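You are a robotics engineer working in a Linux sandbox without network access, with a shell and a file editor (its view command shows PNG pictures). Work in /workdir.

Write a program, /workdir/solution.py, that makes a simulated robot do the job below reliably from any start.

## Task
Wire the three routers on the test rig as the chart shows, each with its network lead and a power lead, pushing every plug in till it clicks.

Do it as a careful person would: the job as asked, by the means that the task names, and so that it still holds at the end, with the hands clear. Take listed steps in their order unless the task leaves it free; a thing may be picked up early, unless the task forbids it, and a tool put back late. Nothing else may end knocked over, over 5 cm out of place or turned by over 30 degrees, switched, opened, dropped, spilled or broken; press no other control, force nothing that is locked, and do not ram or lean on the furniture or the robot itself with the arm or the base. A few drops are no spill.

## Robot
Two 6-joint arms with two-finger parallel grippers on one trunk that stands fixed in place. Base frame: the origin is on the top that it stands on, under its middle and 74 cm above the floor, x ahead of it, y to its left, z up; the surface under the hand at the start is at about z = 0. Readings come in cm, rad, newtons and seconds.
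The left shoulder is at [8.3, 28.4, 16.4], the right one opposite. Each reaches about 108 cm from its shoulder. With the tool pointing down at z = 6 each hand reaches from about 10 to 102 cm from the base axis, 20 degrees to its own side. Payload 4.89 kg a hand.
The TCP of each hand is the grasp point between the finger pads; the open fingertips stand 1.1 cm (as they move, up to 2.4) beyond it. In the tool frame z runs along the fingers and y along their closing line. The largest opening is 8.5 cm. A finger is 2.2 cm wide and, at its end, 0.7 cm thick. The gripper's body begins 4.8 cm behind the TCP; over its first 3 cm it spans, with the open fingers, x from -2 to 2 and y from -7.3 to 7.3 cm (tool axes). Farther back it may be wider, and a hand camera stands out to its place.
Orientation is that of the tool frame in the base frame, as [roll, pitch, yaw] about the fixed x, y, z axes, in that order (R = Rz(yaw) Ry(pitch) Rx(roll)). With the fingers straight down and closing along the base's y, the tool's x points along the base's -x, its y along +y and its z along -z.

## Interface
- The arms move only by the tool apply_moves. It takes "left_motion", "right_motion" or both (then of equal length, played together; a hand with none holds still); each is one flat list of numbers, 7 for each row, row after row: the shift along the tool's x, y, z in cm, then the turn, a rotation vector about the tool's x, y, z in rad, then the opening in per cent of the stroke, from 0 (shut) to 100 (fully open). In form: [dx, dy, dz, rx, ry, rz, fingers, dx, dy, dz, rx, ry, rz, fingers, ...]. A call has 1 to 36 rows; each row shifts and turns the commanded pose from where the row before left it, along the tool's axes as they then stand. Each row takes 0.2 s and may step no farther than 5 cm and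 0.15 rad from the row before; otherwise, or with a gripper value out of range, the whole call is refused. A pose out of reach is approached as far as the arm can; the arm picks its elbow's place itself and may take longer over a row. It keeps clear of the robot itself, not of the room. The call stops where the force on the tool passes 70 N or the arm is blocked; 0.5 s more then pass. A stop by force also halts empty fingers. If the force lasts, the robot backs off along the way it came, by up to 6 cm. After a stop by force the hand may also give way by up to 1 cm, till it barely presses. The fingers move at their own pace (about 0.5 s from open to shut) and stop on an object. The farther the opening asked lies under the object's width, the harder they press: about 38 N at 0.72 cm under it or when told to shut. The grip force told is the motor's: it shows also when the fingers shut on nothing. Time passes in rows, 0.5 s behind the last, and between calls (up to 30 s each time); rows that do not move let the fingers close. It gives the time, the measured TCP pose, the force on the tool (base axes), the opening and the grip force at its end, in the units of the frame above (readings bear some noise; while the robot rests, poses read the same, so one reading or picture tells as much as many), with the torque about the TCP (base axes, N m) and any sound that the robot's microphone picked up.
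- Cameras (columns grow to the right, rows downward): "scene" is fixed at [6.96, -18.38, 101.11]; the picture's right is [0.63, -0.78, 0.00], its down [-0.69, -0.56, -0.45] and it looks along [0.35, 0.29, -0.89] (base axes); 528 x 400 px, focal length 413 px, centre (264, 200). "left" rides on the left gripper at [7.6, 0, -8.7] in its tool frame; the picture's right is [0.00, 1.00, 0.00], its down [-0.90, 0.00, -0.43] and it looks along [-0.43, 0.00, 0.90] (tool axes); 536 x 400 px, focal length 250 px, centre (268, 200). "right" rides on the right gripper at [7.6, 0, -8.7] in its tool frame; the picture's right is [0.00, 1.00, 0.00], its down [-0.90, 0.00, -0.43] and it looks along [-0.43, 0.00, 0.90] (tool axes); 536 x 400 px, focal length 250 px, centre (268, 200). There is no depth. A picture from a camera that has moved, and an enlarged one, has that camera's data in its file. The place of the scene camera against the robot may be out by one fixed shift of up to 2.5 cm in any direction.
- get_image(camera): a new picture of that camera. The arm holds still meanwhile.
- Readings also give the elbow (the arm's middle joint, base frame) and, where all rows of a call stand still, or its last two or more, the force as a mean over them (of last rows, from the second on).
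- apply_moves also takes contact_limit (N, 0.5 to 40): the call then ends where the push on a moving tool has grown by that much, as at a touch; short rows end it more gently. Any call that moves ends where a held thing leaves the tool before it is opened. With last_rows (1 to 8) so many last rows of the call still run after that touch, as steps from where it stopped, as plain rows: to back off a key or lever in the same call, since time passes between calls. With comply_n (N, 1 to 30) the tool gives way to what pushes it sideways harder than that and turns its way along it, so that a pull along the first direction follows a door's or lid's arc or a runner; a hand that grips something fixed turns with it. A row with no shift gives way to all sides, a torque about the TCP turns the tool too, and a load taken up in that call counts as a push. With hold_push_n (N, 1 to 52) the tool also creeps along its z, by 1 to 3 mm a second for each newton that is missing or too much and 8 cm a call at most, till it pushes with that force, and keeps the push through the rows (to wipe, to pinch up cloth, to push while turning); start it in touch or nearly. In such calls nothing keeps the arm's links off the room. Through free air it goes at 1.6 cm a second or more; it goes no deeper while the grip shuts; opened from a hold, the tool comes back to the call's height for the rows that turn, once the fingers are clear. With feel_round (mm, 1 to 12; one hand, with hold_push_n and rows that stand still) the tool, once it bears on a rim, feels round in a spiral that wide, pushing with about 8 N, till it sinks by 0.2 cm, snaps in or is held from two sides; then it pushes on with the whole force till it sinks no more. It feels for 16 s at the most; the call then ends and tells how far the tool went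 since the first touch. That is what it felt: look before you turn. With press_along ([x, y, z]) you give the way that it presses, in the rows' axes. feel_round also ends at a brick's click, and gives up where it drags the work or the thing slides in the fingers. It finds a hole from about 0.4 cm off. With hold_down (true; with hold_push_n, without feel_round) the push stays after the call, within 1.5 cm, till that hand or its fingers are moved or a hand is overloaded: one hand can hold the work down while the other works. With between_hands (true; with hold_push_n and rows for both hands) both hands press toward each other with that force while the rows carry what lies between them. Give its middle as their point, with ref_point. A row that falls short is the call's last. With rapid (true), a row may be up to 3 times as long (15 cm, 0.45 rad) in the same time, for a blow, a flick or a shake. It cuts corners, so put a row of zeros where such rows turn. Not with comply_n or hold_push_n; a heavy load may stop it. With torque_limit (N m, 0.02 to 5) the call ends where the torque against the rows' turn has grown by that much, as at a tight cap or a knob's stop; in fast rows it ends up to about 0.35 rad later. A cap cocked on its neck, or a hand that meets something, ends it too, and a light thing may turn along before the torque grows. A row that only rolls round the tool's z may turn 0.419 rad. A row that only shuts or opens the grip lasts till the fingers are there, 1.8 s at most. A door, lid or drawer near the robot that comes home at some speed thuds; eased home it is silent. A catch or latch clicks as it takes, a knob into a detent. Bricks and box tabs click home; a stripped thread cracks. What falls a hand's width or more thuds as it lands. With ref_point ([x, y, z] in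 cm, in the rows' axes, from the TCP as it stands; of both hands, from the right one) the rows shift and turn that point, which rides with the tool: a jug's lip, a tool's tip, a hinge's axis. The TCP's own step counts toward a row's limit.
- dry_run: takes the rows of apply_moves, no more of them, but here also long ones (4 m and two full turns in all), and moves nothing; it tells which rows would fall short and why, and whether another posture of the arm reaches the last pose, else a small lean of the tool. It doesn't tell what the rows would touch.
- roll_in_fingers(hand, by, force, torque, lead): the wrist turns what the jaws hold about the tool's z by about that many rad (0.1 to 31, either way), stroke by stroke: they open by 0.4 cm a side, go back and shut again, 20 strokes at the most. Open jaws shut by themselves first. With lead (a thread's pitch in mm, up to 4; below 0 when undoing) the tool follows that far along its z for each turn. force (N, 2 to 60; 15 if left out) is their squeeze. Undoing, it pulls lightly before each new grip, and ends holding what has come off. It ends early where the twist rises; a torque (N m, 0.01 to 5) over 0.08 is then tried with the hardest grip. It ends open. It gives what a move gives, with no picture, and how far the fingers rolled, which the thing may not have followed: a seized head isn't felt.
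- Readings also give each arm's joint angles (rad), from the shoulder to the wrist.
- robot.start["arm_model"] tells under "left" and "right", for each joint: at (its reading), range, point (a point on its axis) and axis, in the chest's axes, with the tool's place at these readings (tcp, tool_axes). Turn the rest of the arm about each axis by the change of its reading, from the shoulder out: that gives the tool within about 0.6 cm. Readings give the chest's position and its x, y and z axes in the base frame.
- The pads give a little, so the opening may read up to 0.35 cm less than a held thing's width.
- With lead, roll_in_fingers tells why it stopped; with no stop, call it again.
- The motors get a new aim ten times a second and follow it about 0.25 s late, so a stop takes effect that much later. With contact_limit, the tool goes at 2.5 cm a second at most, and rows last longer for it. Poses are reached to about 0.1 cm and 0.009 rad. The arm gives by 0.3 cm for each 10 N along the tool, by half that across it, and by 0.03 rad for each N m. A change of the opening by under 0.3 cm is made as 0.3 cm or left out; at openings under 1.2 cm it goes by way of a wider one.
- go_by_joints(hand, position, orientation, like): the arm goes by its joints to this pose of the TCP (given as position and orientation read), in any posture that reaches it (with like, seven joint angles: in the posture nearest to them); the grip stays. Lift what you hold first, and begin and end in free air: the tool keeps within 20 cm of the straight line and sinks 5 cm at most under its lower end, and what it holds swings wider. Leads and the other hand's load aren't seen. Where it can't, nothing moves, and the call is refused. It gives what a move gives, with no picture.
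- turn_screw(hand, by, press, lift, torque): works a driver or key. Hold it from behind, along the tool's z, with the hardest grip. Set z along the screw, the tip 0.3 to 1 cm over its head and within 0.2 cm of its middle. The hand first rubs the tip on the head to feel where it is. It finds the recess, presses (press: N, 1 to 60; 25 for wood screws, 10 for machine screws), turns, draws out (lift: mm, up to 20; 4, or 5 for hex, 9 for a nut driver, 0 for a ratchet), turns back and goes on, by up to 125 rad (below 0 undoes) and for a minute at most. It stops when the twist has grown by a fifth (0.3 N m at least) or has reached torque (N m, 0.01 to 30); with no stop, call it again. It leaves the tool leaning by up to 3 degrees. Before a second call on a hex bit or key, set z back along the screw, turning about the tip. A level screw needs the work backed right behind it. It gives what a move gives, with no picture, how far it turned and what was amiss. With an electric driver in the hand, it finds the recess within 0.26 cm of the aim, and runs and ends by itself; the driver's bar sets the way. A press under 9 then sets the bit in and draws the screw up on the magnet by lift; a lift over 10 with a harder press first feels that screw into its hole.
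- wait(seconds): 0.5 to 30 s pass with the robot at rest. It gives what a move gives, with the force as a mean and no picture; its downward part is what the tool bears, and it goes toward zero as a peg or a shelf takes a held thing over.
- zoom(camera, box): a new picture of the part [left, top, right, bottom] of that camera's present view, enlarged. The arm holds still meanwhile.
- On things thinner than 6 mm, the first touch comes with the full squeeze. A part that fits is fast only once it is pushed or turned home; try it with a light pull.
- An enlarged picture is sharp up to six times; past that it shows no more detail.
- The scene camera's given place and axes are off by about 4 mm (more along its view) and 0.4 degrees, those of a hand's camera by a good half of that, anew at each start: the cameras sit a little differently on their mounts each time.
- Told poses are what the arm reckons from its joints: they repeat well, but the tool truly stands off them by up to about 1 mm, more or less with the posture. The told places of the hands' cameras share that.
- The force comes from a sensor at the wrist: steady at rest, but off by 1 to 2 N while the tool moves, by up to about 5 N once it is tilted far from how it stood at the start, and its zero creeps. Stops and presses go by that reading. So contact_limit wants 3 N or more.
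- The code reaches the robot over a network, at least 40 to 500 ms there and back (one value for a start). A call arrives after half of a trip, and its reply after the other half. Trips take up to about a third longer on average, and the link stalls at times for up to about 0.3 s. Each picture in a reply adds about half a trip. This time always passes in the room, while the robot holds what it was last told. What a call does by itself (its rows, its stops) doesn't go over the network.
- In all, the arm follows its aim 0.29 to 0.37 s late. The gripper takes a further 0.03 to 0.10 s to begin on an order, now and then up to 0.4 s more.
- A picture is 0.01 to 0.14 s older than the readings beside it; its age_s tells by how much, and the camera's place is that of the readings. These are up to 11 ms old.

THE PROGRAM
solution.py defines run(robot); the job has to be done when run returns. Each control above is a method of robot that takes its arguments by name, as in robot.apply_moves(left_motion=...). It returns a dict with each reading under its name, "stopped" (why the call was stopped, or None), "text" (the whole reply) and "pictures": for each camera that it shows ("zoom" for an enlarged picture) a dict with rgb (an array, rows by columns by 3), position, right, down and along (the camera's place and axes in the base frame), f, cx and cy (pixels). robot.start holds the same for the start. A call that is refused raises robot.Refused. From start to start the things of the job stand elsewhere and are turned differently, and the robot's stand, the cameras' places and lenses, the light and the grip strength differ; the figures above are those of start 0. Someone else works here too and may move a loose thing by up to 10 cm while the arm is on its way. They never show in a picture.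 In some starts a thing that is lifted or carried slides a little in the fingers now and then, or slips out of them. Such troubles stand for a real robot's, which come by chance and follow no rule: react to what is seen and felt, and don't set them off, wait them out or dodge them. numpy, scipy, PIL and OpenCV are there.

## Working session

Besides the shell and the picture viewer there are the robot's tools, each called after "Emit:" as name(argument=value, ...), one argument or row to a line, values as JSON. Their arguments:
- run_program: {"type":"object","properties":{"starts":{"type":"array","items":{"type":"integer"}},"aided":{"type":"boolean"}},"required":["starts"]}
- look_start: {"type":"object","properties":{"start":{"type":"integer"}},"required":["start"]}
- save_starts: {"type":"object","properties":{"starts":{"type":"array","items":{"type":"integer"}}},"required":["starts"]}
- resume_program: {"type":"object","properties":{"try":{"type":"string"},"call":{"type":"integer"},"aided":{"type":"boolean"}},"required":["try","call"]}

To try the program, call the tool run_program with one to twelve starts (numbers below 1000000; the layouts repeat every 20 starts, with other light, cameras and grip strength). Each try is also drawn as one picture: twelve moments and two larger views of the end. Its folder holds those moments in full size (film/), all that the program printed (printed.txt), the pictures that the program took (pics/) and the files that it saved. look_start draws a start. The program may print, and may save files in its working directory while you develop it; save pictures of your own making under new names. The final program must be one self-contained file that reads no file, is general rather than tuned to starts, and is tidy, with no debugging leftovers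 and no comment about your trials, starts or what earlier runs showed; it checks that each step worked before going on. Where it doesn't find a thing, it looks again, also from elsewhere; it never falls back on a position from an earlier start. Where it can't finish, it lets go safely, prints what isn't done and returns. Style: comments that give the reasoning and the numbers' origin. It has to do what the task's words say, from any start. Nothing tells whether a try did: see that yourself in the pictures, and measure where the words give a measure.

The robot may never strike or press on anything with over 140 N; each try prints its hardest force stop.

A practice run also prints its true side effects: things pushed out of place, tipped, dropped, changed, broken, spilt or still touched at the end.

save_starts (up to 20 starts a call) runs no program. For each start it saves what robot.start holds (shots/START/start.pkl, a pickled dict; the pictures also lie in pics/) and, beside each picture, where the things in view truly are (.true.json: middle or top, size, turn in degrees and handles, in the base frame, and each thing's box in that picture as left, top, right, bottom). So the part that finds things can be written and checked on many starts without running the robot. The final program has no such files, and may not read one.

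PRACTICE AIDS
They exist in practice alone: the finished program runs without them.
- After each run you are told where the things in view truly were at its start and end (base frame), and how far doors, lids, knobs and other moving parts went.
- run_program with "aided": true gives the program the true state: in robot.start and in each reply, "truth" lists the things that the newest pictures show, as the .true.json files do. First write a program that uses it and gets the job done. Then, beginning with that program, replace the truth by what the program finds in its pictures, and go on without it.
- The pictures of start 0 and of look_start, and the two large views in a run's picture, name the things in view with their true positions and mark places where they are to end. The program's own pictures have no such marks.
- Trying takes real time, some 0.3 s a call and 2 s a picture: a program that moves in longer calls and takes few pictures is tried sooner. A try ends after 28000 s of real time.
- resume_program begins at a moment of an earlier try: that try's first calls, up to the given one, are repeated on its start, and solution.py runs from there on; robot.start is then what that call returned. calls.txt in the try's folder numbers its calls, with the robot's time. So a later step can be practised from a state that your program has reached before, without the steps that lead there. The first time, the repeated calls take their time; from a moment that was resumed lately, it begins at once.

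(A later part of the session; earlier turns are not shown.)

View /workdir/view/sheet_scene0.png

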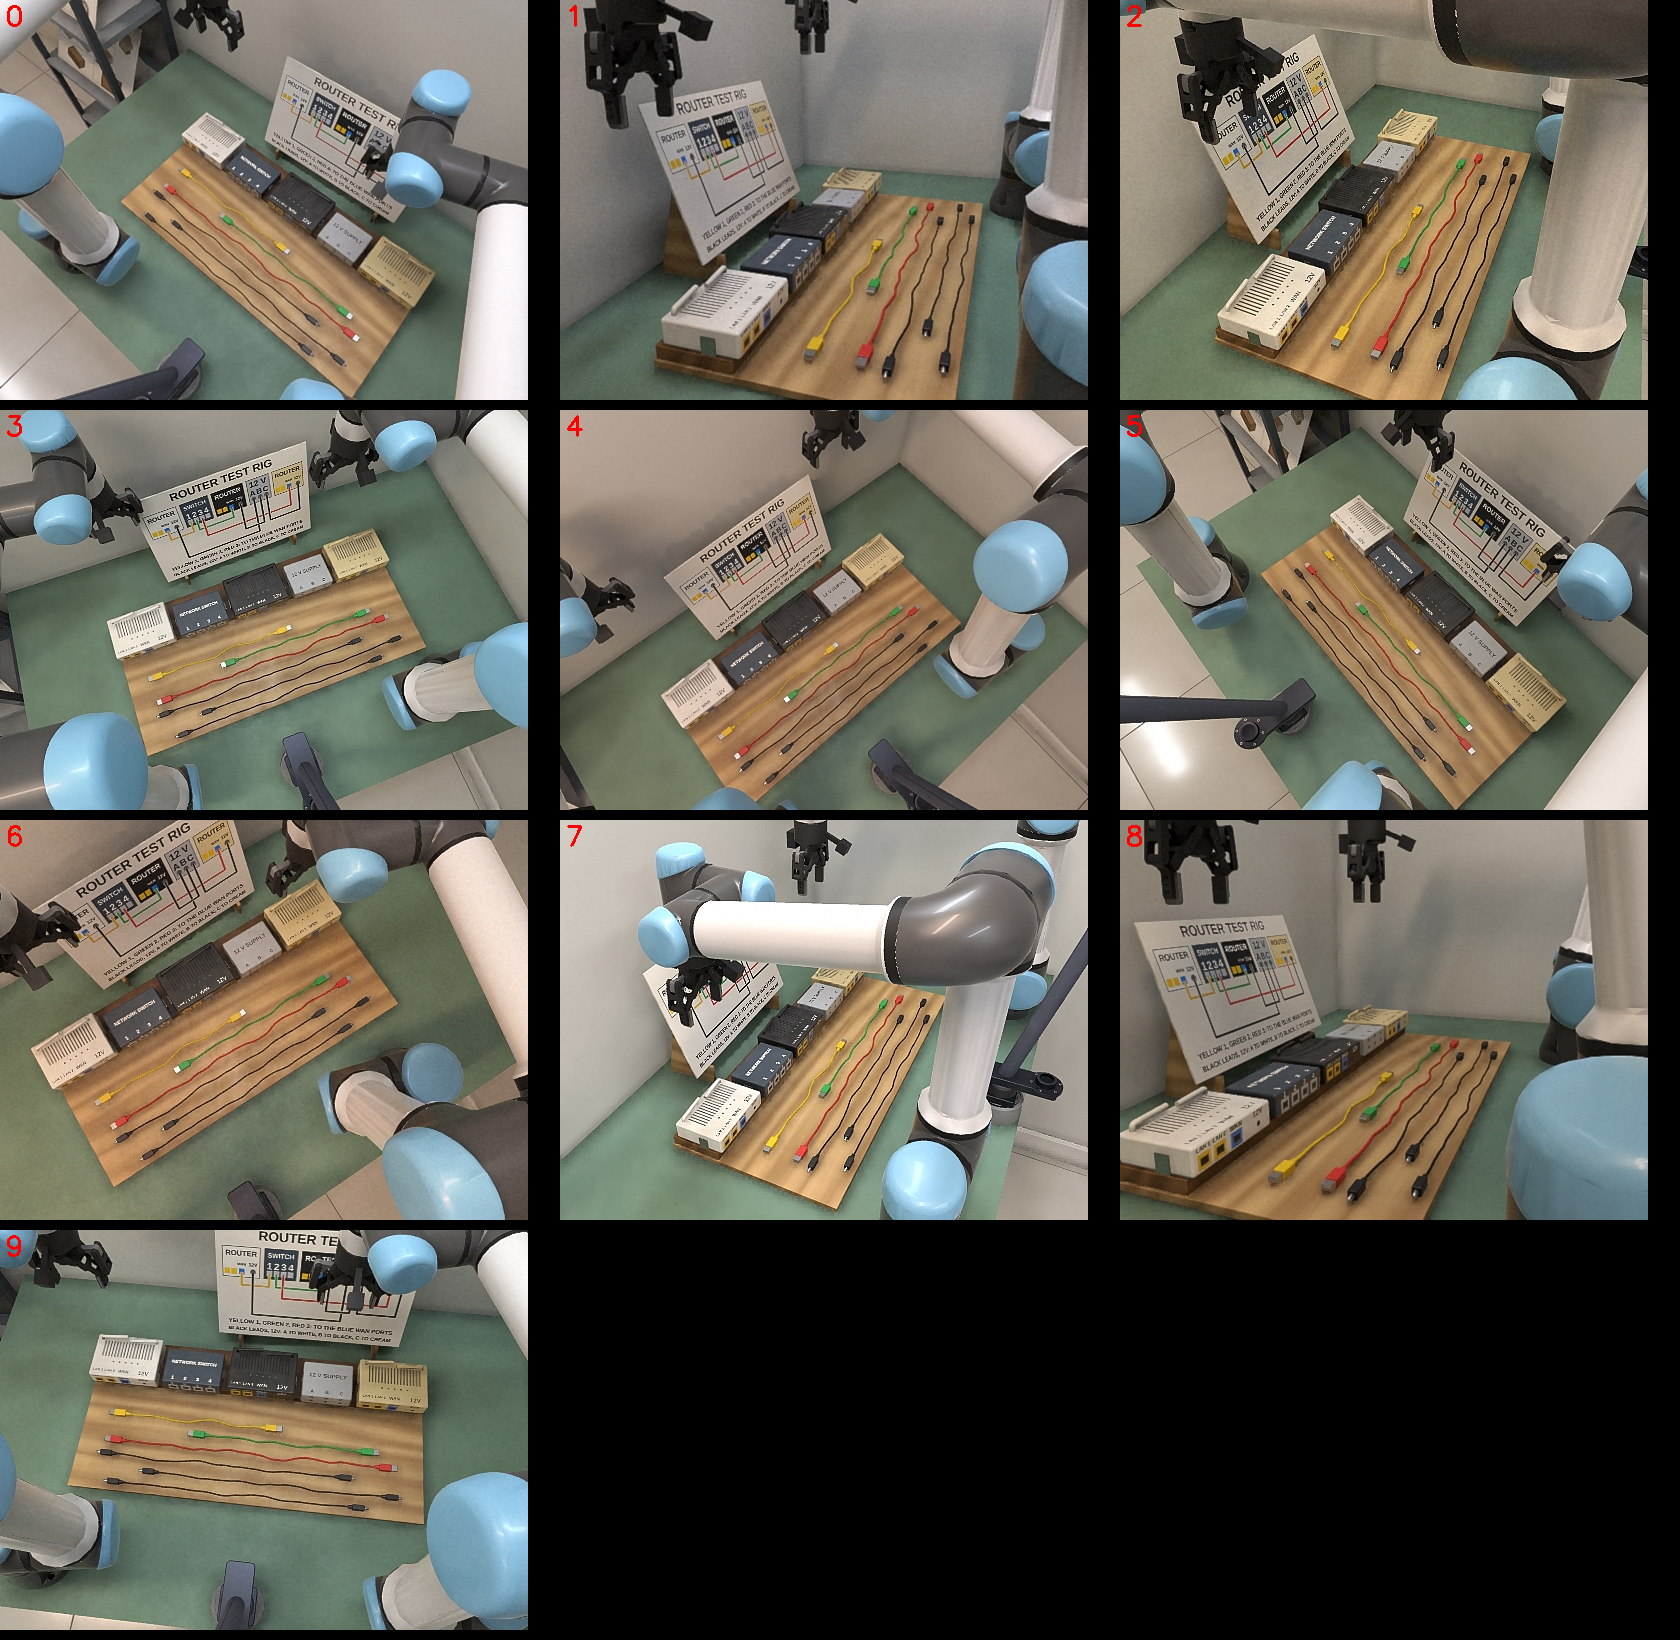

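View /workdir/view/sheet_scene1.png

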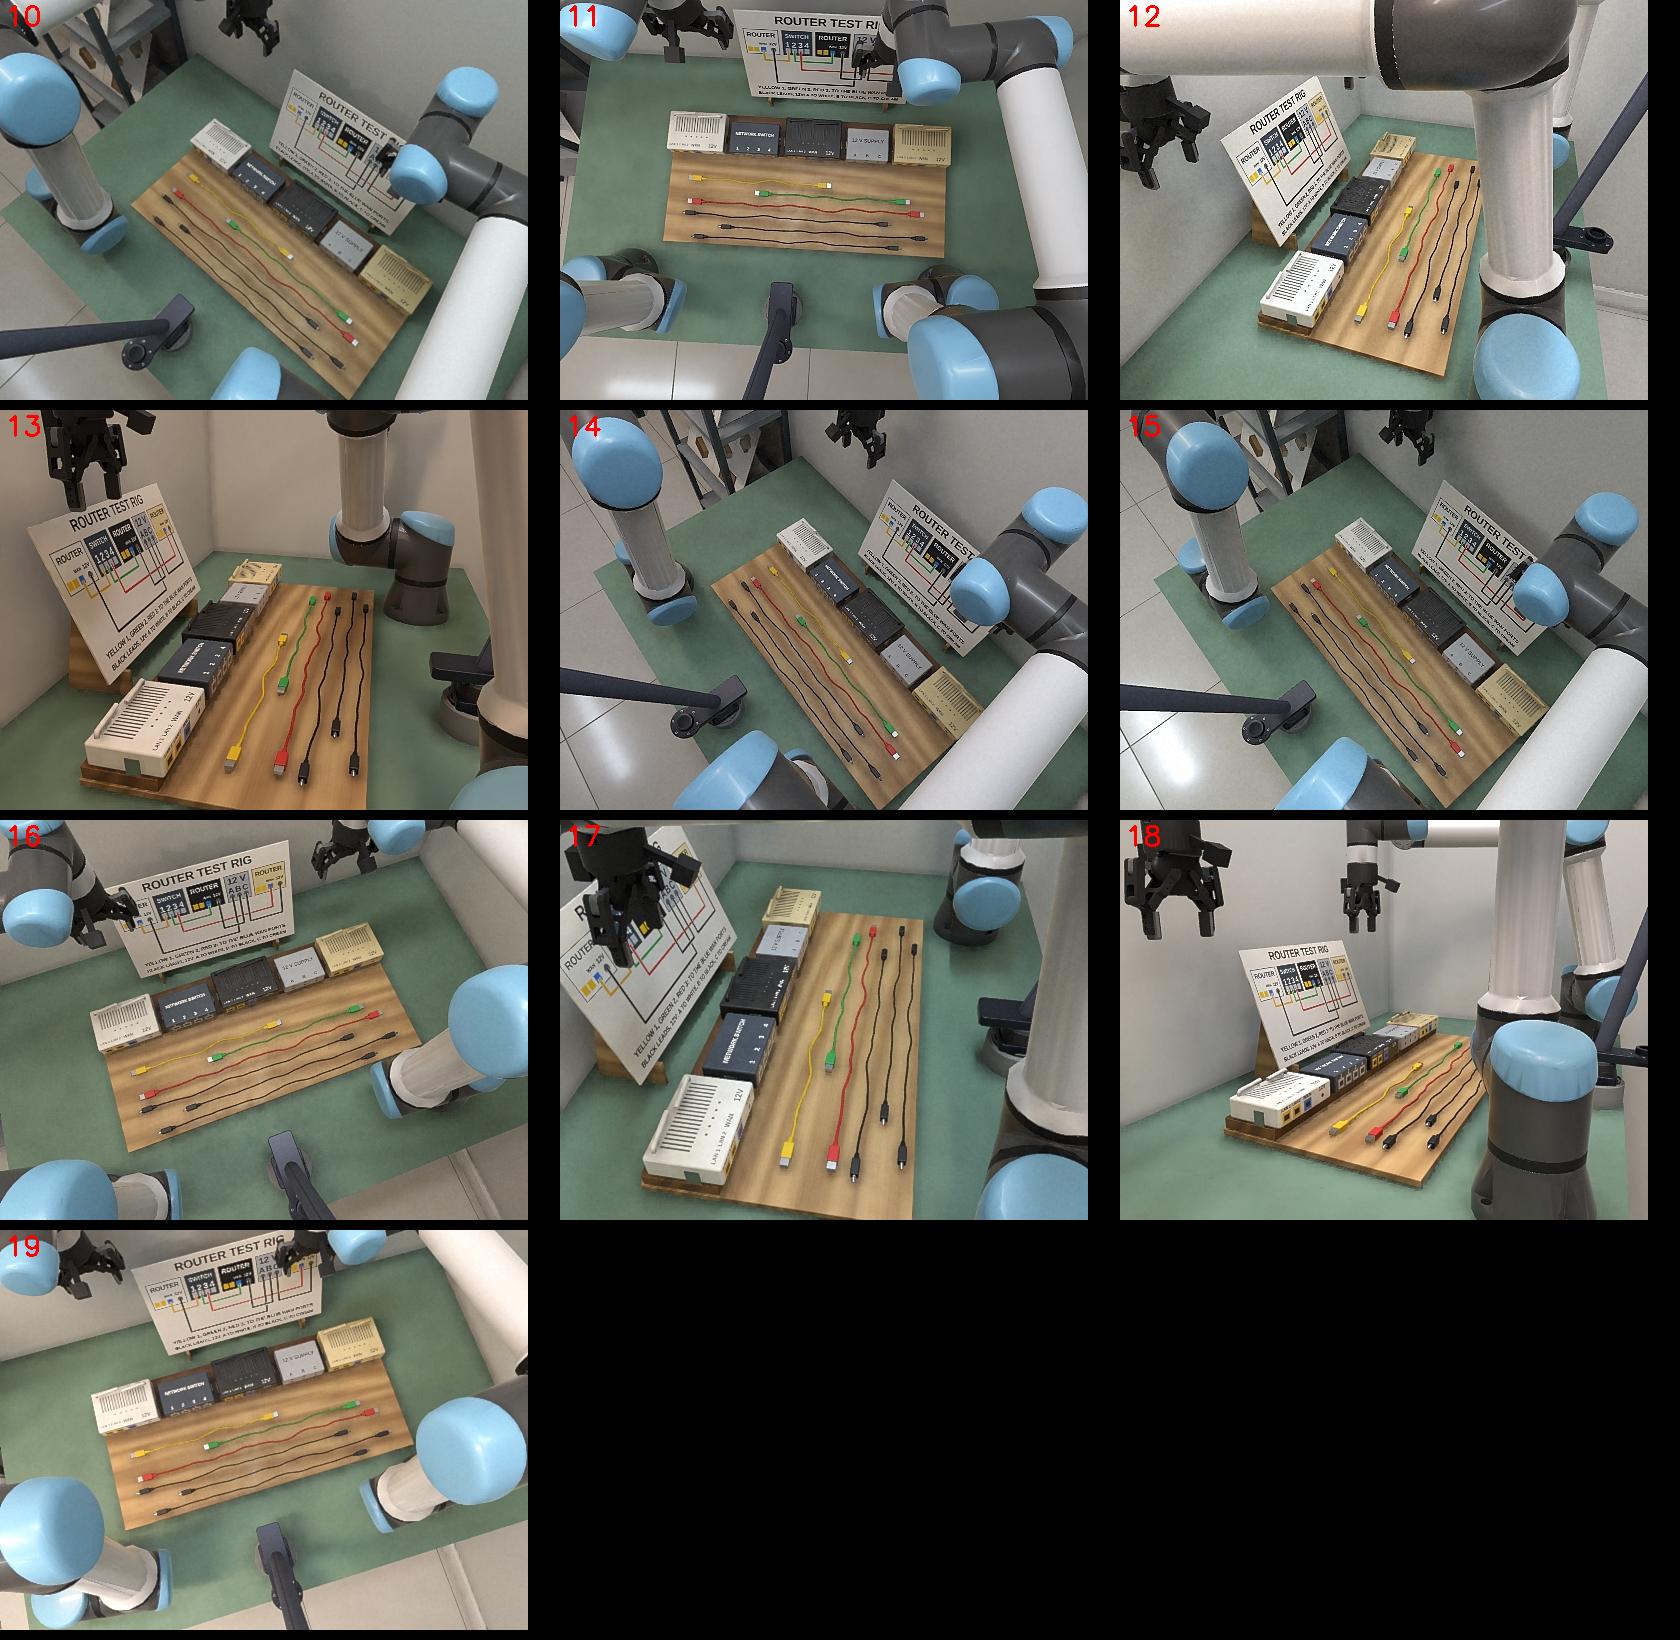

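```bash
cd /workdir; cat shots/18/pics/000_scene.true.json | python3 -c "
import json,sys
for t in json.load(sys.stdin)['things']: print(t)"
cat > lib0.py <<'E'
import numpy as np, pickle
from scipy.spatial.transform import Rotation as Rot
DOWN=np.array([[-1.,0,0],[0,1,0],[0,0,-1]])
def Rz(a): return Rot.from_euler('z',a).as_matrix()
def Ry(a): return Rot.from_euler('y',a).as_matrix()
def Rx(a): return Rot.from_euler('x',a).as_matrix()
class B:
    def __init__(s,robot):
        s.r=robot; s.last=robot.start; s.op={'left':100,'right':100}; s.n=0; s.log=[]
    def pose(s,h):
        return np.array(s.last[h+'_position'],float), Rot.from_euler('xyz',s.last[h+'_orientation']).as_matrix()
    def rows(s,h,p,R,step=4.0,ang=0.14):
        p0,R0=s.pose(h); p=np.array(p,float)
        rv=Rot.from_matrix(R0.T@R).as_rotvec()
        n=int(max(1,np.ceil(np.linalg.norm(p-p0)/step),np.ceil(np.linalg.norm(rv)/ang)))
        out=[];Rc=R0
        for i in range(n):
            out+= list(Rc.T@((p-p0)/n))+list(rv/n)+[s.op[h]]
            Rc=Rc@Rot.from_rotvec(rv/n).as_matrix()
        return [float(v) for v in out]
    def go(s,h,p,R,op=None,step=4.0,**kw):
        if op is not None: s.op[h]=op
        r=s.r.apply_moves(**{h+'_motion':s.rows(h,p,R,step)},**kw)
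        s.last=r
        pp,RR=s.pose(h)
        print('go',h,np.round(p,2),'->',pp,'rot err',np.round(Rot.from_matrix(R.T@RR).as_rotvec(),3),'F',r[h+'_contact_force'],'w',r[h+'_gripper_width'],r['stopped'],list(r.get('pictures',{})))
        return r
    def pic(s,cam,name,box=None):
        r=s.r.get_image(camera=cam) if box is None else s.r.zoom(camera=cam,box=box)
        p=r['pictures'][cam if box is None else 'zoom']
        pickle.dump((p,r.get('truth'),{k:v for k,v in s.last.items() if k not in('pictures',)}),open(name+'.pkl','wb'))
        return p
E
cat lib0.py > solution.py; cat >> solution.py <<'E'
def run(robot):
    b=B(robot)
    print(robot.start.get('truth'))
    r=b.go('left',[35,35,35],DOWN)
    print(r['text'])
    print(r.keys())
    b.go('right',[35,-35,35],DOWN)
    b.pic('scene','s0')
    b.pic('left','l0'); b.pic('right','r0')
    b.go('left',[35,6,25],Ry(-0.7)@DOWN)
    b.pic('left','chart'); p=b.pic('left','chartz',[150,50,386,226])
    print({k:(v if k!='rgb' else v.shape) for k,v in p.items()})
    for i,y in enumerate([33,19,6]):
        b.go('left',[42,y,9],Ry(-0.5)@DOWN)
        b.pic('left',f'sock{i}')
    b.go('left',[35,35,25],DOWN)
    for i,y in enumerate([-8,-21]):
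        b.go('right',[35,y,20],DOWN)
        b.go('right',[42,y,9],Ry(-0.5)@DOWN)
        b.pic('right',f'sock{i+3}')
    b.go('right',[35,-35,25],DOWN)
    b.go('left',[32,36,8],Rz(np.pi/2)@DOWN)
    b.pic('left','plug0'); b.pic('left','plug0z',[168,100,368,250])
    b.go('left',[32,36,25],Rz(np.pi/2)@DOWN)
    b.pic('left','plug1')
    print(robot.get_image(camera='scene')['text'])
E
```

```text
{'name': 'yellow network lead', 'centre': [37.8, 19.2, 1.7], 'corners': [[37.8, 34.2, 2.0], [37.8, 4.2, 2.0], [37.8, 4.2, 2.0], [37.8, 34.2, 2.0]], 'top_z': 2.0, 'box': [228, 249, 294, 302]}
{'name': 'yellow network plug', 'centre': [37.8, 36.4, 2.0], 'size': [1.5, 1.2, 4.9], 'yaw': 0.0, 'tilt': 90, 'foot_top_z': [1.4, 2.6], 'box': [209, 300, 229, 316]}
{'name': 'yellow network plug', 'centre': [37.8, 1.9, 2.0], 'size': [1.5, 1.2, 4.9], 'yaw': -180.0, 'tilt': 90, 'foot_top_z': [1.4, 2.6], 'box': [292, 242, 303, 251]}
{'name': 'green network lead', 'centre': [34.6, -0.8, 1.7], 'corners': [[34.6, 15.7, 2.0], [34.6, -17.3, 2.0], [34.6, -17.3, 2.0], [34.6, 15.7, 2.0]], 'top_z': 2.0, 'box': [288, 227, 336, 269]}
{'name': 'green network plug', 'centre': [34.6, 17.9, 2.0], 'size': [1.5, 1.2, 4.9], 'yaw': 0.0, 'tilt': 90, 'foot_top_z': [1.4, 2.6], 'box': [275, 267, 288, 279]}
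{'name': 'green network plug', 'centre': [34.6, -19.6, 2.0], 'size': [1.5, 1.2, 4.9], 'yaw': -180.0, 'tilt': 90, 'foot_top_z': [1.4, 2.6], 'box': [334, 222, 343, 229]}
{'name': 'red network lead', 'centre': [31.4, 6.2, 1.7], 'corners': [[31.4, 33.7, 2.0], [31.4, -21.3, 2.0], [31.4, -21.3, 2.0], [31.4, 33.7, 2.0]], 'top_z': 2.0, 'box': [262, 226, 350, 308]}
{'name': 'red network plug', 'centre': [31.4, 35.9, 2.0], 'size': [1.5, 1.2, 4.9], 'yaw': 0.0, 'tilt': 90, 'foot_top_z': [1.4, 2.6], 'box': [245, 306, 263, 323]}
{'name': 'black power lead', 'centre': [28.1, 11.2, 1.6], 'corners': [[28.2, 35.2, 2.0], [28.2, -12.8, 2.0], [28.2, -12.8, 2.0], [28.2, 35.2, 2.0]], 'top_z': 2.0, 'box': [276, 238, 352, 315]}
{'name': 'black power plug', 'centre': [28.2, 37.2, 2.0], 'size': [1.2, 1.2, 4.6], 'yaw': 0.0, 'tilt': 90, 'foot_top_z': [1.4, 2.6], 'box': [262, 314, 277, 330]}
{'name': 'black power lead', 'centre': [24.9, 1.2, 1.6], 'corners': [[25.0, 25.2, 2.0], [25.0, -22.8, 2.0], [25.0, -22.8, 2.0], [25.0, 25.2, 2.0]], 'top_z': 2.0, 'box': [316, 249, 357, 295]}
{'name': 'black power plug', 'centre': [25.0, 27.2, 2.0], 'size': [1.2, 1.2, 4.6], 'yaw': 0.0, 'tilt': 90, 'foot_top_z': [1.4, 2.6], 'box': [305, 294, 317, 307]}
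{'name': 'black power lead', 'centre': [22.0, 8.2, 1.6], 'corners': [[22.0, 32.2, 2.0], [22.0, -15.8, 2.0], [22.0, -15.8, 2.0], [22.0, 32.2, 2.0]], 'top_z': 2.0, 'box': [319, 259, 362, 316]}
{'name': 'black power plug', 'centre': [22.0, 34.2, 2.0], 'size': [1.2, 1.2, 4.6], 'yaw': 0.0, 'tilt': 90, 'foot_top_z': [1.4, 2.6], 'box': [307, 314, 320, 330]}
{'name': 'wiring chart', 'centre': [64.9, 3.8, 14.8], 'size': [42.0, 12.0, 29.5], 'yaw': -89.0, 'tilt': 0, 'foot_top_z': [0.0, 29.5], 'box': [117, 120, 251, 260]}
{'name': 'router test rig', 'centre': [38.2, 6.2, 4.1], 'size': [76.0, 36.0, 8.2], 'yaw': -90.0, 'tilt': 0, 'foot_top_z': [0.0, 8.2], 'box': [103, 190, 368, 368]}
```

Emit:
run_program(
  starts=[0],
  aided=true,
)

```text
start 0: the program ran to its end; ended at 30 s after 28 calls; force stops 0; side effects: none; picture: runs/003_start0/film.png
truly, at the start (base frame, cm): yellow network lead middle [38.4, 18.8, 1.7]; yellow network plug middle [38.4, 36.0, 2.0], turned 0.0 degrees; yellow network plug middle [38.4, 1.5, 2.0], turned -180.0 degrees; green network lead middle [35.2, -1.3, 1.7]; green network plug middle [35.2, 17.5, 2.0], turned 0.0 degrees; green network plug middle [35.2, -20.0, 2.0], turned -180.0 degrees; red network lead middle [32.0, 5.7, 1.7]; red network plug middle [32.0, 35.5, 2.0], turned 0.0 degrees; red network plug middle [32.0, -24.0, 2.0], turned -180.0 degrees; black power lead middle [28.7, 10.8, 1.6]; black power plug middle [28.8, 36.8, 2.0], turned 0.0 degrees; black power plug middle [28.8, -15.3, 2.0], turned 180.0 degrees; black power lead middle [25.5, 0.7, 1.6]; black power plug middle [25.6, 26.8, 2.0], turned 0.0 degrees; black power plug middle [25.6, -25.3, 2.0], turned 180.0 degrees; black power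 lead middle [22.6, 7.8, 1.6]
truly, at the end (base frame, cm): yellow network lead middle [38.4, 18.8, 1.7]; yellow network plug middle [38.4, 36.0, 2.0], turned 0.0 degrees; yellow network plug middle [38.4, 1.5, 2.0], turned -180.0 degrees; green network lead middle [35.2, -1.3, 1.7]; green network plug middle [35.2, 17.5, 2.0], turned 0.0 degrees; green network plug middle [35.2, -20.0, 2.0], turned -180.0 degrees; red network lead middle [32.0, 5.7, 1.7]; red network plug middle [32.0, 35.5, 2.0], turned 0.0 degrees; red network plug middle [32.0, -24.0, 2.0], turned -180.0 degrees; black power lead middle [28.7, 10.8, 1.6]; black power plug middle [28.8, 36.8, 2.0], turned 0.0 degrees; black power plug middle [28.8, -15.3, 2.0], turned 180.0 degrees; black power lead middle [25.5, 0.7, 1.6]; black power plug middle [25.6, 26.8, 2.0], turned 0.0 degrees; black power plug middle [25.6, -25.3, 2.0], turned 180.0 degrees; black power lead middle [22.6, 7.8, 1.6]
rque: [-0.02, 0.04, 0.01]
right_gripper_width: 8.52
right_grip_force: 0.0
right_joint angles: [0.309, 0.159, 0.0, 1.569, 1.726, 1.571, 0.309]
right_elbow: [12.19, -39.3, 58.4]
left joints allow a turn about the tool's z of: [2.793, -3.142]
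chest position: [0.0, -0.0, 16.4]
chest axes: [[1.0, 0.0001, 0.0], [-0.0001, 1.0, 0.0], [0.0, 0.0, 1.0]]
dict_keys(['stopped', 'text', 'clock', 'left_position', 'left_orientation', 'left_contact_force', 'left_wrist_torque', 'left_gripper_width', 'left_grip_force', 'left_joint angles', 'left_elbow', 'right_position', 'right_orientation', 'right_contact_force', 'right_wrist_torque', 'right_gripper_width', 'right_grip_force', 'right_joint angles', 'right_elbow', "left joints allow a turn about the tool's z of", 'chest position', 'chest axes', 'truth', 'pictures'])
go right [ 35 -35  35] -> [ 35.05 -34.93  35.  ] rot err [-0.004 -0.003 -0.   ] F [0.4, 0.0, 0.2] w 8.52 None []
go left [35  6 25] -> [35.02  6.02 25.  ] rot err [-0.003 -0.001 -0.001] F [-0.9, -0.5, 1.4] w 8.52 None []
{'position': array([23.67,  5.98, 26.74]), 'right': array([1.0e-04, 1.0e+00, 1.1e-03]), 'down': array([ 0.4123, -0.0011,  0.9111]), 'along': array([ 9.111e-01,  3.000e-04, -4.123e-01]), 'f': 567.1, 'cx': 268.0, 'cy': 340.8, 'age_s': 0.046, 'rgb': (400, 536, 3)}
go left [42 33  9] -> [42.01 32.98  8.97] rot err [ 0.003 -0.001  0.003] F [-1.2, -0.7, 1.6] w 8.52 None []
go left [42 19  9] -> [42.04 19.01  8.96] rot err [-0.003  0.001 -0.003] F [-0.9, -0.3, 1.1] w 8.52 None []
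go left [42  6  9] -> [42.01  6.01  9.05] rot err [-0.001  0.001 -0.003] F [-0.9, -0.2, 1.3] w 8.52 None []
go left [35 35 25] -> [35.14 35.   24.99] rot err [ 0.007 -0.003  0.007] F [-0.2, -0.6, -0.1] w 8.52 None []
go right [35 -8 20] -> [34.88 -8.01 20.01] rot err [ 0.005  0.001 -0.001] F [-0.2, -0.2, 1.0] w 8.52 None []
go right [42 -8  9] -> [42.04 -7.98  8.96] rot err [-0.004  0.001  0.003] F [0.0, -0.5, 0.5] w 8.52 None []
go right [ 35 -21  20] -> [ 35.   -21.    20.09] rot err [-0.006 -0.009 -0.004] F [0.1, 0.1, 0.8] w 8.52 None []
go right [ 42 -21   9] -> [ 41.97 -21.05   8.98] rot err [0.007 0.011 0.001] F [-0.2, -0.7, 0.9] w 8.52 None []
go right [ 35 -35  25] -> [ 34.89 -34.97  24.84] rot err [-0.004 -0.007 -0.006] F [0.0, 0.2, 0.3] w 8.52 None []
go left [32 36  8] -> [31.93 36.14  7.97] rot err [-0.001 -0.004 -0.005] F [-0.4, 0.5, 0.4] w 8.52 None []
go left [32 36 25] -> [31.96 35.98 24.93] rot err [ 0.001 -0.002  0.003] F [0.0, -0.1, -0.1] w 8.52 None []
taken
```

```bash
cd /workdir/runs/003_start0; ls . pics film; head -c 5000 printed.txt; cat calls.txt | head -40
```

```text
.:
calls.txt
chart.pkl
chartz.pkl
film
film.png
l0.pkl
pics
plug0.pkl
plug0z.pkl
plug1.pkl
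printed.txt
r0.pkl
s0.pkl
sock0.pkl
sock1.pkl
sock2.pkl
sock3.pkl
sock4.pkl
solution.py

film:
00_0s.png
01_4s.png
02_4s.png
03_9s.png
04_15s.png
05_15s.png
06_21s.png
07_21s.png
08_28s.png
09_30s.png
10_30s.png
11_30s.png

pics:
000_left.json
000_left.png
000_right.json
000_right.png
000_scene.json
000_scene.png
003_scene.json
003_scene.png
004_left.json
004_left.png
005_right.json
005_right.png
007_left.json
007_left.png
008_zoom.json
008_zoom.png
011_left.json
011_left.png
013_left.json
013_left.png
015_left.json
015_left.png
020_right.json
020_right.png
024_right.json
024_right.png
028_left.json
028_left.png
029_zoom.json
029_zoom.png
031_left.json
031_left.png
032_scene.json
032_scene.png
[{'name': 'yellow network lead', 'centre': [38.4, 18.8, 1.7], 'corners': [[38.4, 33.8, 2.0], [38.4, 3.7, 2.0], [38.4, 3.7, 2.0], [38.4, 33.8, 2.0]], 'top_z': 2.0}, {'name': 'yellow network plug', 'centre': [38.4, 36.0, 2.0], 'size': [1.5, 1.2, 4.9], 'yaw': 0.0, 'tilt': 90, 'foot_top_z': [1.4, 2.6]}, {'name': 'yellow network plug', 'centre': [38.4, 1.5, 2.0], 'size': [1.5, 1.2, 4.9], 'yaw': -180.0, 'tilt': 90, 'foot_top_z': [1.4, 2.6]}, {'name': 'green network lead', 'centre': [35.2, -1.3, 1.7], 'corners': [[35.2, 15.3, 2.0], [35.2, -17.8, 2.0], [35.2, -17.8, 2.0], [35.2, 15.3, 2.0]], 'top_z': 2.0}, {'name': 'green network plug', 'centre': [35.2, 17.5, 2.0], 'size': [1.5, 1.2, 4.9], 'yaw': 0.0, 'tilt': 90, 'foot_top_z': [1.4, 2.6]}, {'name': 'green network plug', 'centre': [35.2, -20.0, 2.0], 'size': [1.5, 1.2, 4.9], 'yaw': -180.0, 'tilt': 90, 'foot_top_z': [1.4, 2.6]}, {'name': 'red network lead', 'centre': [32.0, 5.7, 1.7], 'corners': [[32.0, 33.3, 2.0], [32.0, -21.8, 2.0], [32.0, -21.8, 2.0], [32.0, 33.3, 2.0]], 'top_z': 2.0}, {'name': 'red network plug', 'centre': [32.0, 35.5, 2.0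], 'size': [1.5, 1.2, 4.9], 'yaw': 0.0, 'tilt': 90, 'foot_top_z': [1.4, 2.6]}, {'name': 'red network plug', 'centre': [32.0, -24.0, 2.0], 'size': [1.5, 1.2, 4.9], 'yaw': -180.0, 'tilt': 90, 'foot_top_z': [1.4, 2.6]}, {'name': 'black power lead', 'centre': [28.7, 10.8, 1.6], 'corners': [[28.8, 34.8, 2.0], [28.8, -13.3, 2.0], [28.8, -13.3, 2.0], [28.8, 34.8, 2.0]], 'top_z': 2.0}, {'name': 'black power plug', 'centre': [28.8, 36.8, 2.0], 'size': [1.2, 1.2, 4.6], 'yaw': 0.0, 'tilt': 90, 'foot_top_z': [1.4, 2.6]}, {'name': 'black power plug', 'centre': [28.8, -15.3, 2.0], 'size': [1.2, 1.2, 4.6], 'yaw': 180.0, 'tilt': 90, 'foot_top_z': [1.4, 2.6]}, {'name': 'black power lead', 'centre': [25.5, 0.7, 1.6], 'corners': [[25.6, 24.8, 2.0], [25.6, -23.3, 2.0], [25.6, -23.3, 2.0], [25.6, 24.8, 2.0]], 'top_z': 2.0}, {'name': 'black power plug', 'centre': [25.6, 26.8, 2.0], 'size': [1.2, 1.2, 4.6], 'yaw': 0.0, 'tilt': 90, 'foot_top_z': [1.4, 2.6]}, {'name': 'black power plug', 'centre': [25.6, -25.3, 2.0], 'size': [1.2, 1.2, 4.6], 'yaw': 180.0, 'tilt': 90, 'foot_top_z': [1.4, 2.6]}, {'name': 'black power lead', 'centre': [22.6, 7.8, 1.6], 'corners': [[22.6, 31.8, 2.0], [22.6, -16.3, 2.0], [22.6, -16.3, 2.0], [22.6, 31.8, 2.0]], 'top_z': 2.0}]
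go left [35 35 35] -> [34.97 34.99 34.95] rot err [-0.001 -0.003  0.   ] F [-0.3, 0.3, 0.4] w 8.52 None []
clock: 1.9
left_position: [34.97, 34.99, 34.95]
left_orientation: [3.141, 0.003, -3.142]
left_contact_force: [-0.3, 0.3, 0.4]
left_wrist_torque: [-0.04, -0.04, 0.01]
left_gripper_width: 8.52
left_grip_force: 0.1
left_joint angles: [-0.229, -0.548, 0.0, 1.953, 1.41, 1.571, -0.229]
left_elbow: [-15.39, 36.31, 52.71]
right_position: [54.72, -12.42, 28.1]
right_orientation: [3.141, 0.001, -3.142]
right_contact_force: [0.3, 0.2, 0.1]
right_wrist_torque: [-0.02, 0.04, 0.01]
right_gripper_width: 8.52
right_grip_force: 0.0
right_joint angles: [0.309, 0.159, 0.0, 1.569, 1.726, 1.571, 0.309]
right_elbow: [12.19, -39.3, 58.4]
left joints allow a turn about the tool's z of: [2.793, -3.142]
chest position: [0.0, -0.0, 16.4]
chest axes: [[1.0, 0.0001, 0.0], [-0.0001, 1.0, 0.0], [0.0, 0.0, 1.0]]
dict_keys(['stopped', 'text', 'clock', 'left_position', 'left_orientation', 'left_contact_force', 'left_wrist_torque', 'left_gripper_width', 'left_grip_force', 'left_joint angles', 'left_elbow', 'right_position', 'right_orientation', 'right_contact_force', 'right_wrist_torque', 'right_gripper_width', 'right_grip_force', 'right_joint angles', 'right_elbow', "left joints allow a turn about the tool's z of", 'chest position', 'chest axes', 'truth', 'pictures'])
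go right [ 35 -35  35] -> [ 35.05 -34.93  35.  ] rot err [-0.004 -0.003 -0.   ] F [0.4, 0.0, 0.2] w 8.52 None []
go left [35  6 25] -> [35.02  6.02 25.  ] rot err [-0.003 -0.001 -0.001] F [-0.9, -0.5, 1.4] w 8.52 None []
{'position': array([23.67,  5.98, 26.74]), 'right': array([1.0e-04, 1.0e+00, 1.1e-03]), 'down': array([ 0.4123, -0.0011,  0.9111]), 'along': array([ 9.111e-01,  3.000e-04, -4.123e-01]), 'f': 567.1, 'cx': 268.0, 'cy': 340.8, 'age_s': 0.046, 'rgb': (400, 536, 3)}
go left [42 33  9] -> [42.01 32.98  8.97] rot err [ 0.003 -0.001  0.003] F [-1.2, -0.7, 1.6] w 8.52 None []
go left [42 19  9] -> [42.04 19.01  8.96] rot err [-0.003  0.001 -0.003] F [-0.9, -0.3, 1.1] w 8.52 None []
go left [42  6  9] -> [42.01  6.01  9.05] rot err [-0.001  0.001 -0.003] F [-0.9, -0.2, 1.3] w 8.52 None []
go left [35 35 25] -> [35.14 35.   24.99] rot err [ 0.007 -0.003  0.007] F [-0.2, -0.6, -0.1] w 8.52 None []
go right [35 -8 20] -> [34.88 -8.01 20.01] rot err [ 0.005  0.001 -0.001] F [-0.2, -0.2, 1.0] w 8.52 None []
go right [42 -8  9] -> [42.04 -7.98  8.96] rot err [-0.004  0.001  0.003] F [0.0, -0.5, 0.5] w 8.52 None []
go right [ 35 -21  20] -> [ 35.   -21.    20.09] rot err [-0.006 -0.009 -0.004] F [0.1, 0.1, 0.8] w 8.52 None []
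go right [ 42 -21   9] -> [ 41.97 -21.05   1 1.9 s apply_moves
2 4.2 s apply_moves
3 4.2 s get_image
4 4.3 s get_image
5 4.4 s get_image
6 6.7 s apply_moves
7 6.7 s get_image
8 6.8 s zoom
9 9.4 s apply_moves
10 9.5 s get_image
11 11.0 s apply_moves
12 11.0 s get_image
13 12.7 s apply_moves
14 12.8 s get_image
15 15.3 s apply_moves
16 17.6 s apply_moves
17 19.3 s apply_moves
18 19.4 s get_image
19 21.1 s apply_moves
20 22.6 s apply_moves
21 22.6 s get_image
22 24.6 s apply_moves
23 27.6 s apply_moves
24 27.7 s get_image
25 27.8 s zoom
26 29.5 s apply_moves
27 29.5 s get_image
28 29.6 s get_image
```

View /workdir/runs/003_start0/film.png

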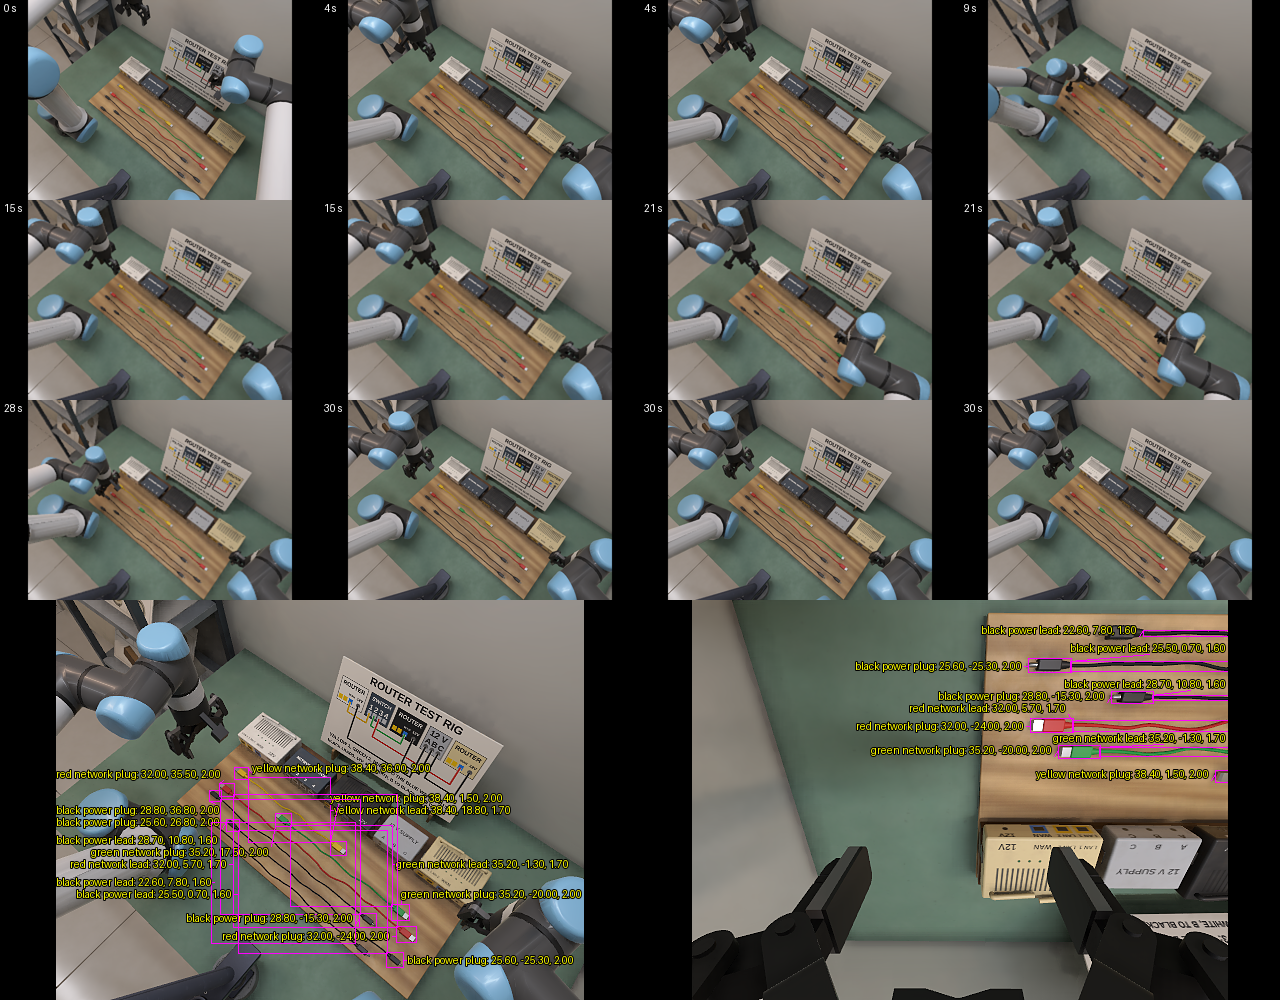

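```bash
cd /workdir; cat > mont.py <<'E'
import sys, numpy as np, cv2
from PIL import Image
# usage: mont.py out cols [r] files...   (r: rotate by 180)
out=sys.argv[1]; cols=int(sys.argv[2]); fs=sys.argv[3:]
rot=False; sc=1
while fs[0] in('r',) or fs[0].startswith('x'):
    if fs[0]=='r': rot=True
    else: sc=float(fs[0][1:])
    fs=fs[1:]
ims=[]
for f in fs:
    im=np.array(Image.open(f).convert('RGB'))
    if rot: im=im[::-1,::-1].copy()
    if sc!=1: im=cv2.resize(im,None,fx=sc,fy=sc,interpolation=cv2.INTER_CUBIC if sc>1 else cv2.INTER_AREA)
    cv2.putText(im,f.split('/')[-1][:-4],(4,14),0,0.45,(255,0,255),1)
    ims.append(im)
H=max(i.shape[0] for i in ims);W=max(i.shape[1] for i in ims)
ims=[np.pad(i,((0,H-i.shape[0]+2),(0,W-i.shape[1]+2),(0,0))) for i in ims]
while len(ims)%cols: ims.append(np.zeros_like(ims[0]))
Image.fromarray(np.vstack([np.hstack(ims[i:i+cols]) for i in range(0,len(ims),cols)])).save('view/'+out+'.png')
E
P=runs/003_start0/pics; python3 mont.py a 3 r $P/007_left.png $P/008_zoom.png $P/011_left.png $P/013_left.png $P/015_left.png $P/020_right.png $P/024_right.png $P/028_left.png $P/029_zoom.png
```

```text
(no output)
```

View /workdir/view/a.png

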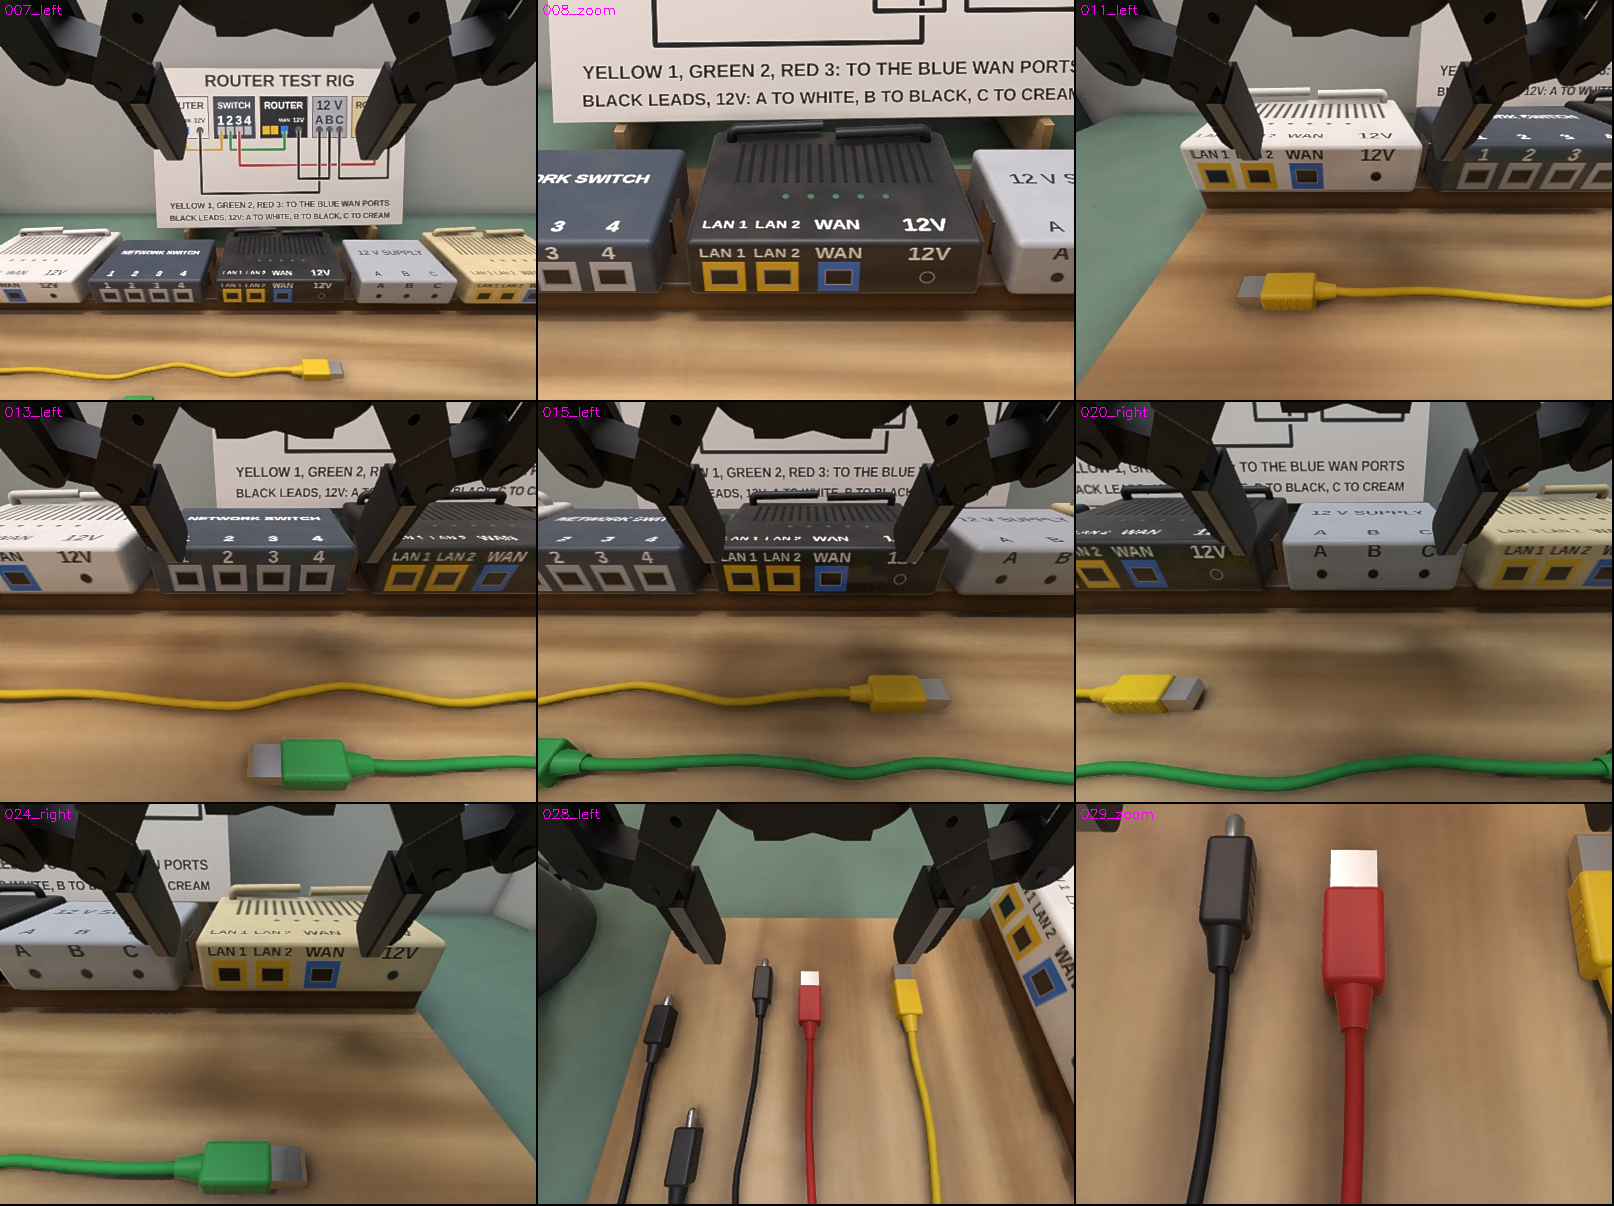

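```bash
cd /workdir; cat > geo.py <<'E'
import numpy as np, cv2, pickle, json
from PIL import Image
from scipy.spatial.transform import Rotation as Rot
def load(path):
    if path.endswith('.pkl'): return pickle.load(open(path,'rb'))[0]
    d=json.load(open(path[:-4]+'.json')); d={k:(np.array(v) if isinstance(v,list) else v) for k,v in d.items()}
    d['rgb']=np.array(Image.open(path).convert('RGB')); return d
def proj(p,X):
    d=np.asarray(X,float)-p['position']; z=d@p['along']
    return np.stack([p['cx']+p['f']*(d@p['right'])/z,p['cy']+p['f']*(d@p['down'])/z],-1)
def ray(p,uv):
    uv=np.asarray(uv,float)
    return p['along']+((uv[...,0:1]-p['cx'])*p['right']+(uv[...,1:2]-p['cy'])*p['down'])/p['f']
def rect(p,o,a,b,na,nb,res):
    g=np.asarray(o,float)+((np.arange(int(round(na/res)))+.5)*res)[None,:,None]*np.asarray(a,float)+((np.arange(int(round(nb/res)))+.5)*res)[:,None,None]*np.asarray(b,float)
    uv=(proj(p,g)-.5).astype(np.float32)
    return cv2.remap(p['rgb'],uv[...,0],uv[...,1],cv2.INTER_CUBIC)
def tri(ps,uvs):
    A=np.zeros((3,3));b=np.zeros(3)
    for p,uv in zip(ps,uvs):
        d=ray(p,uv);d/=np.linalg.norm(d);M=np.eye(3)-np.outer(d,d);A+=M;b+=M@p['position']
    return np.linalg.solve(A,b)
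E
python3 - <<'E'
from geo import *
R='runs/003_start0/'
c=load(R+'chartz.pkl'); s=load(R+'sock2.pkl'); s1=load(R+'sock1.pkl')
f=lambda u,v:(536-u,400-v)
print(tri([c,s,s1],[f(838-538,277),f(831-538,579-402),f(496,578-402)]))
E
cat lib0.py > solution.py; cat >> solution.py <<'E'
def box(p,X,zoom):
    d=np.asarray(X,float)-p['position']; z=d@p['along']
    u=p['cx']+p['f']*(d@p['right'])/z; v=p['cy']+p['f']*(d@p['down'])/z
    w,h=536/zoom,400/zoom
    l=min(max(u-w/2,0),536-w); t=min(max(v-h/2,0),400-h)
    return [int(round(l)),int(round(t)),int(round(l+w)),int(round(t+h))]
def campose(b,h):
    p,R=b.pose(h)
    return dict(position=p+R@[7.6,0,-8.7],right=R@[0,1,0],down=R@[-.903,0,-.43],along=R@[-.43,0,.903],f=249.7,cx=268,cy=200)
def run(robot):
    b=B(robot)
    b.go('left',[35,35,35],DOWN)
    b.go('right',[35,-45,35],DOWN)
    k=0
    for y in [36,21,6,-8,-23]:
        for (x,z,t,yaw,dy) in [(41,8,0.7,0,0),(42,14,0.15,0.5,0),(42,14,0.15,-0.5,0)]:
            b.go('left',[x,y+dy-np.sin(yaw)*(49-x),z],Rz(yaw)@Ry(-t)@DOWN)
            b.pic('left',f'face{k}',box(campose(b,'left'),[48.5,y,5],2.2)); k+=1
E
```

```text
[45.22647706  4.36749554  4.82174804]
```

```bash
cd /workdir; cat >> lib0.py <<'E'
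def box(p,X,zoom):
    d=np.asarray(X,float)-p['position']; z=d@p['along']
    u=p['cx']+p['f']*(d@p['right'])/z; v=p['cy']+p['f']*(d@p['down'])/z
    w,h=536/zoom,400/zoom
    l=min(max(u-w/2,0),536-w); t=min(max(v-h/2,0),400-h)
    return [int(round(l)),int(round(t)),int(round(l+w)),int(round(t+h))]
def campose(b,h):
    p,R=b.pose(h)
    return dict(position=p+R@[7.6,0,-8.7],right=R@[0,1,0],down=R@[-.903,0,-.43],along=R@[-.43,0,.903],f=249.7,cx=268,cy=200)
E
cat lib0.py > solution.py; cat >> solution.py <<'E'
def run(robot):
    b=B(robot)
    b.go('left',[35,35,35],DOWN)
    b.go('right',[30,-50,35],DOWN)
    k=0
    for y in [36,21,6,-8,-23]:
        for (x,z,t,yaw,dy) in [(39,10,0.7,0,0),(42,14,0.15,0.5,0),(42,14,0.15,-0.5,0)]:
            b.go('left',[x,y+dy-np.tan(yaw)*(45-x),z],Rz(yaw)@Ry(-t)@DOWN)
            b.pic('left',f'face{k}',box(campose(b,'left'),[45.2,y,5],2.0)); k+=1
    # fingers seen from the side by the other hand
    b.go('left',[35,15,20],DOWN,op=18)
    b.go('right',[35,-15,25],Rz(np.pi/2)@DOWN)
    b.go('right',[35,-2,27],Rz(np.pi/2)@Ry(-0.9)@DOWN)
    b.pic('right','side0'); b.pic('right','side1',box(campose(b,'right'),[35,15,22],2.5))
    b.pic('left','self0')
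    b.go('left',[35,15,20],Rz(np.pi/2)@DOWN)
    b.pic('right','side2'); b.pic('right','side3',box(campose(b,'right'),[35,15,22],2.5))
    b.go('left',[35,15,20],Rz(np.pi/2)@DOWN,op=30)
    b.pic('right','side4',box(campose(b,'right'),[35,15,22],2.5))
    b.go('left',[35,15,20],Rz(np.pi/2)@DOWN,op=0)
    b.pic('right','side5',box(campose(b,'right'),[35,15,22],2.5))
    b.pic('left','self1')
E
```

```text
(no output)
```

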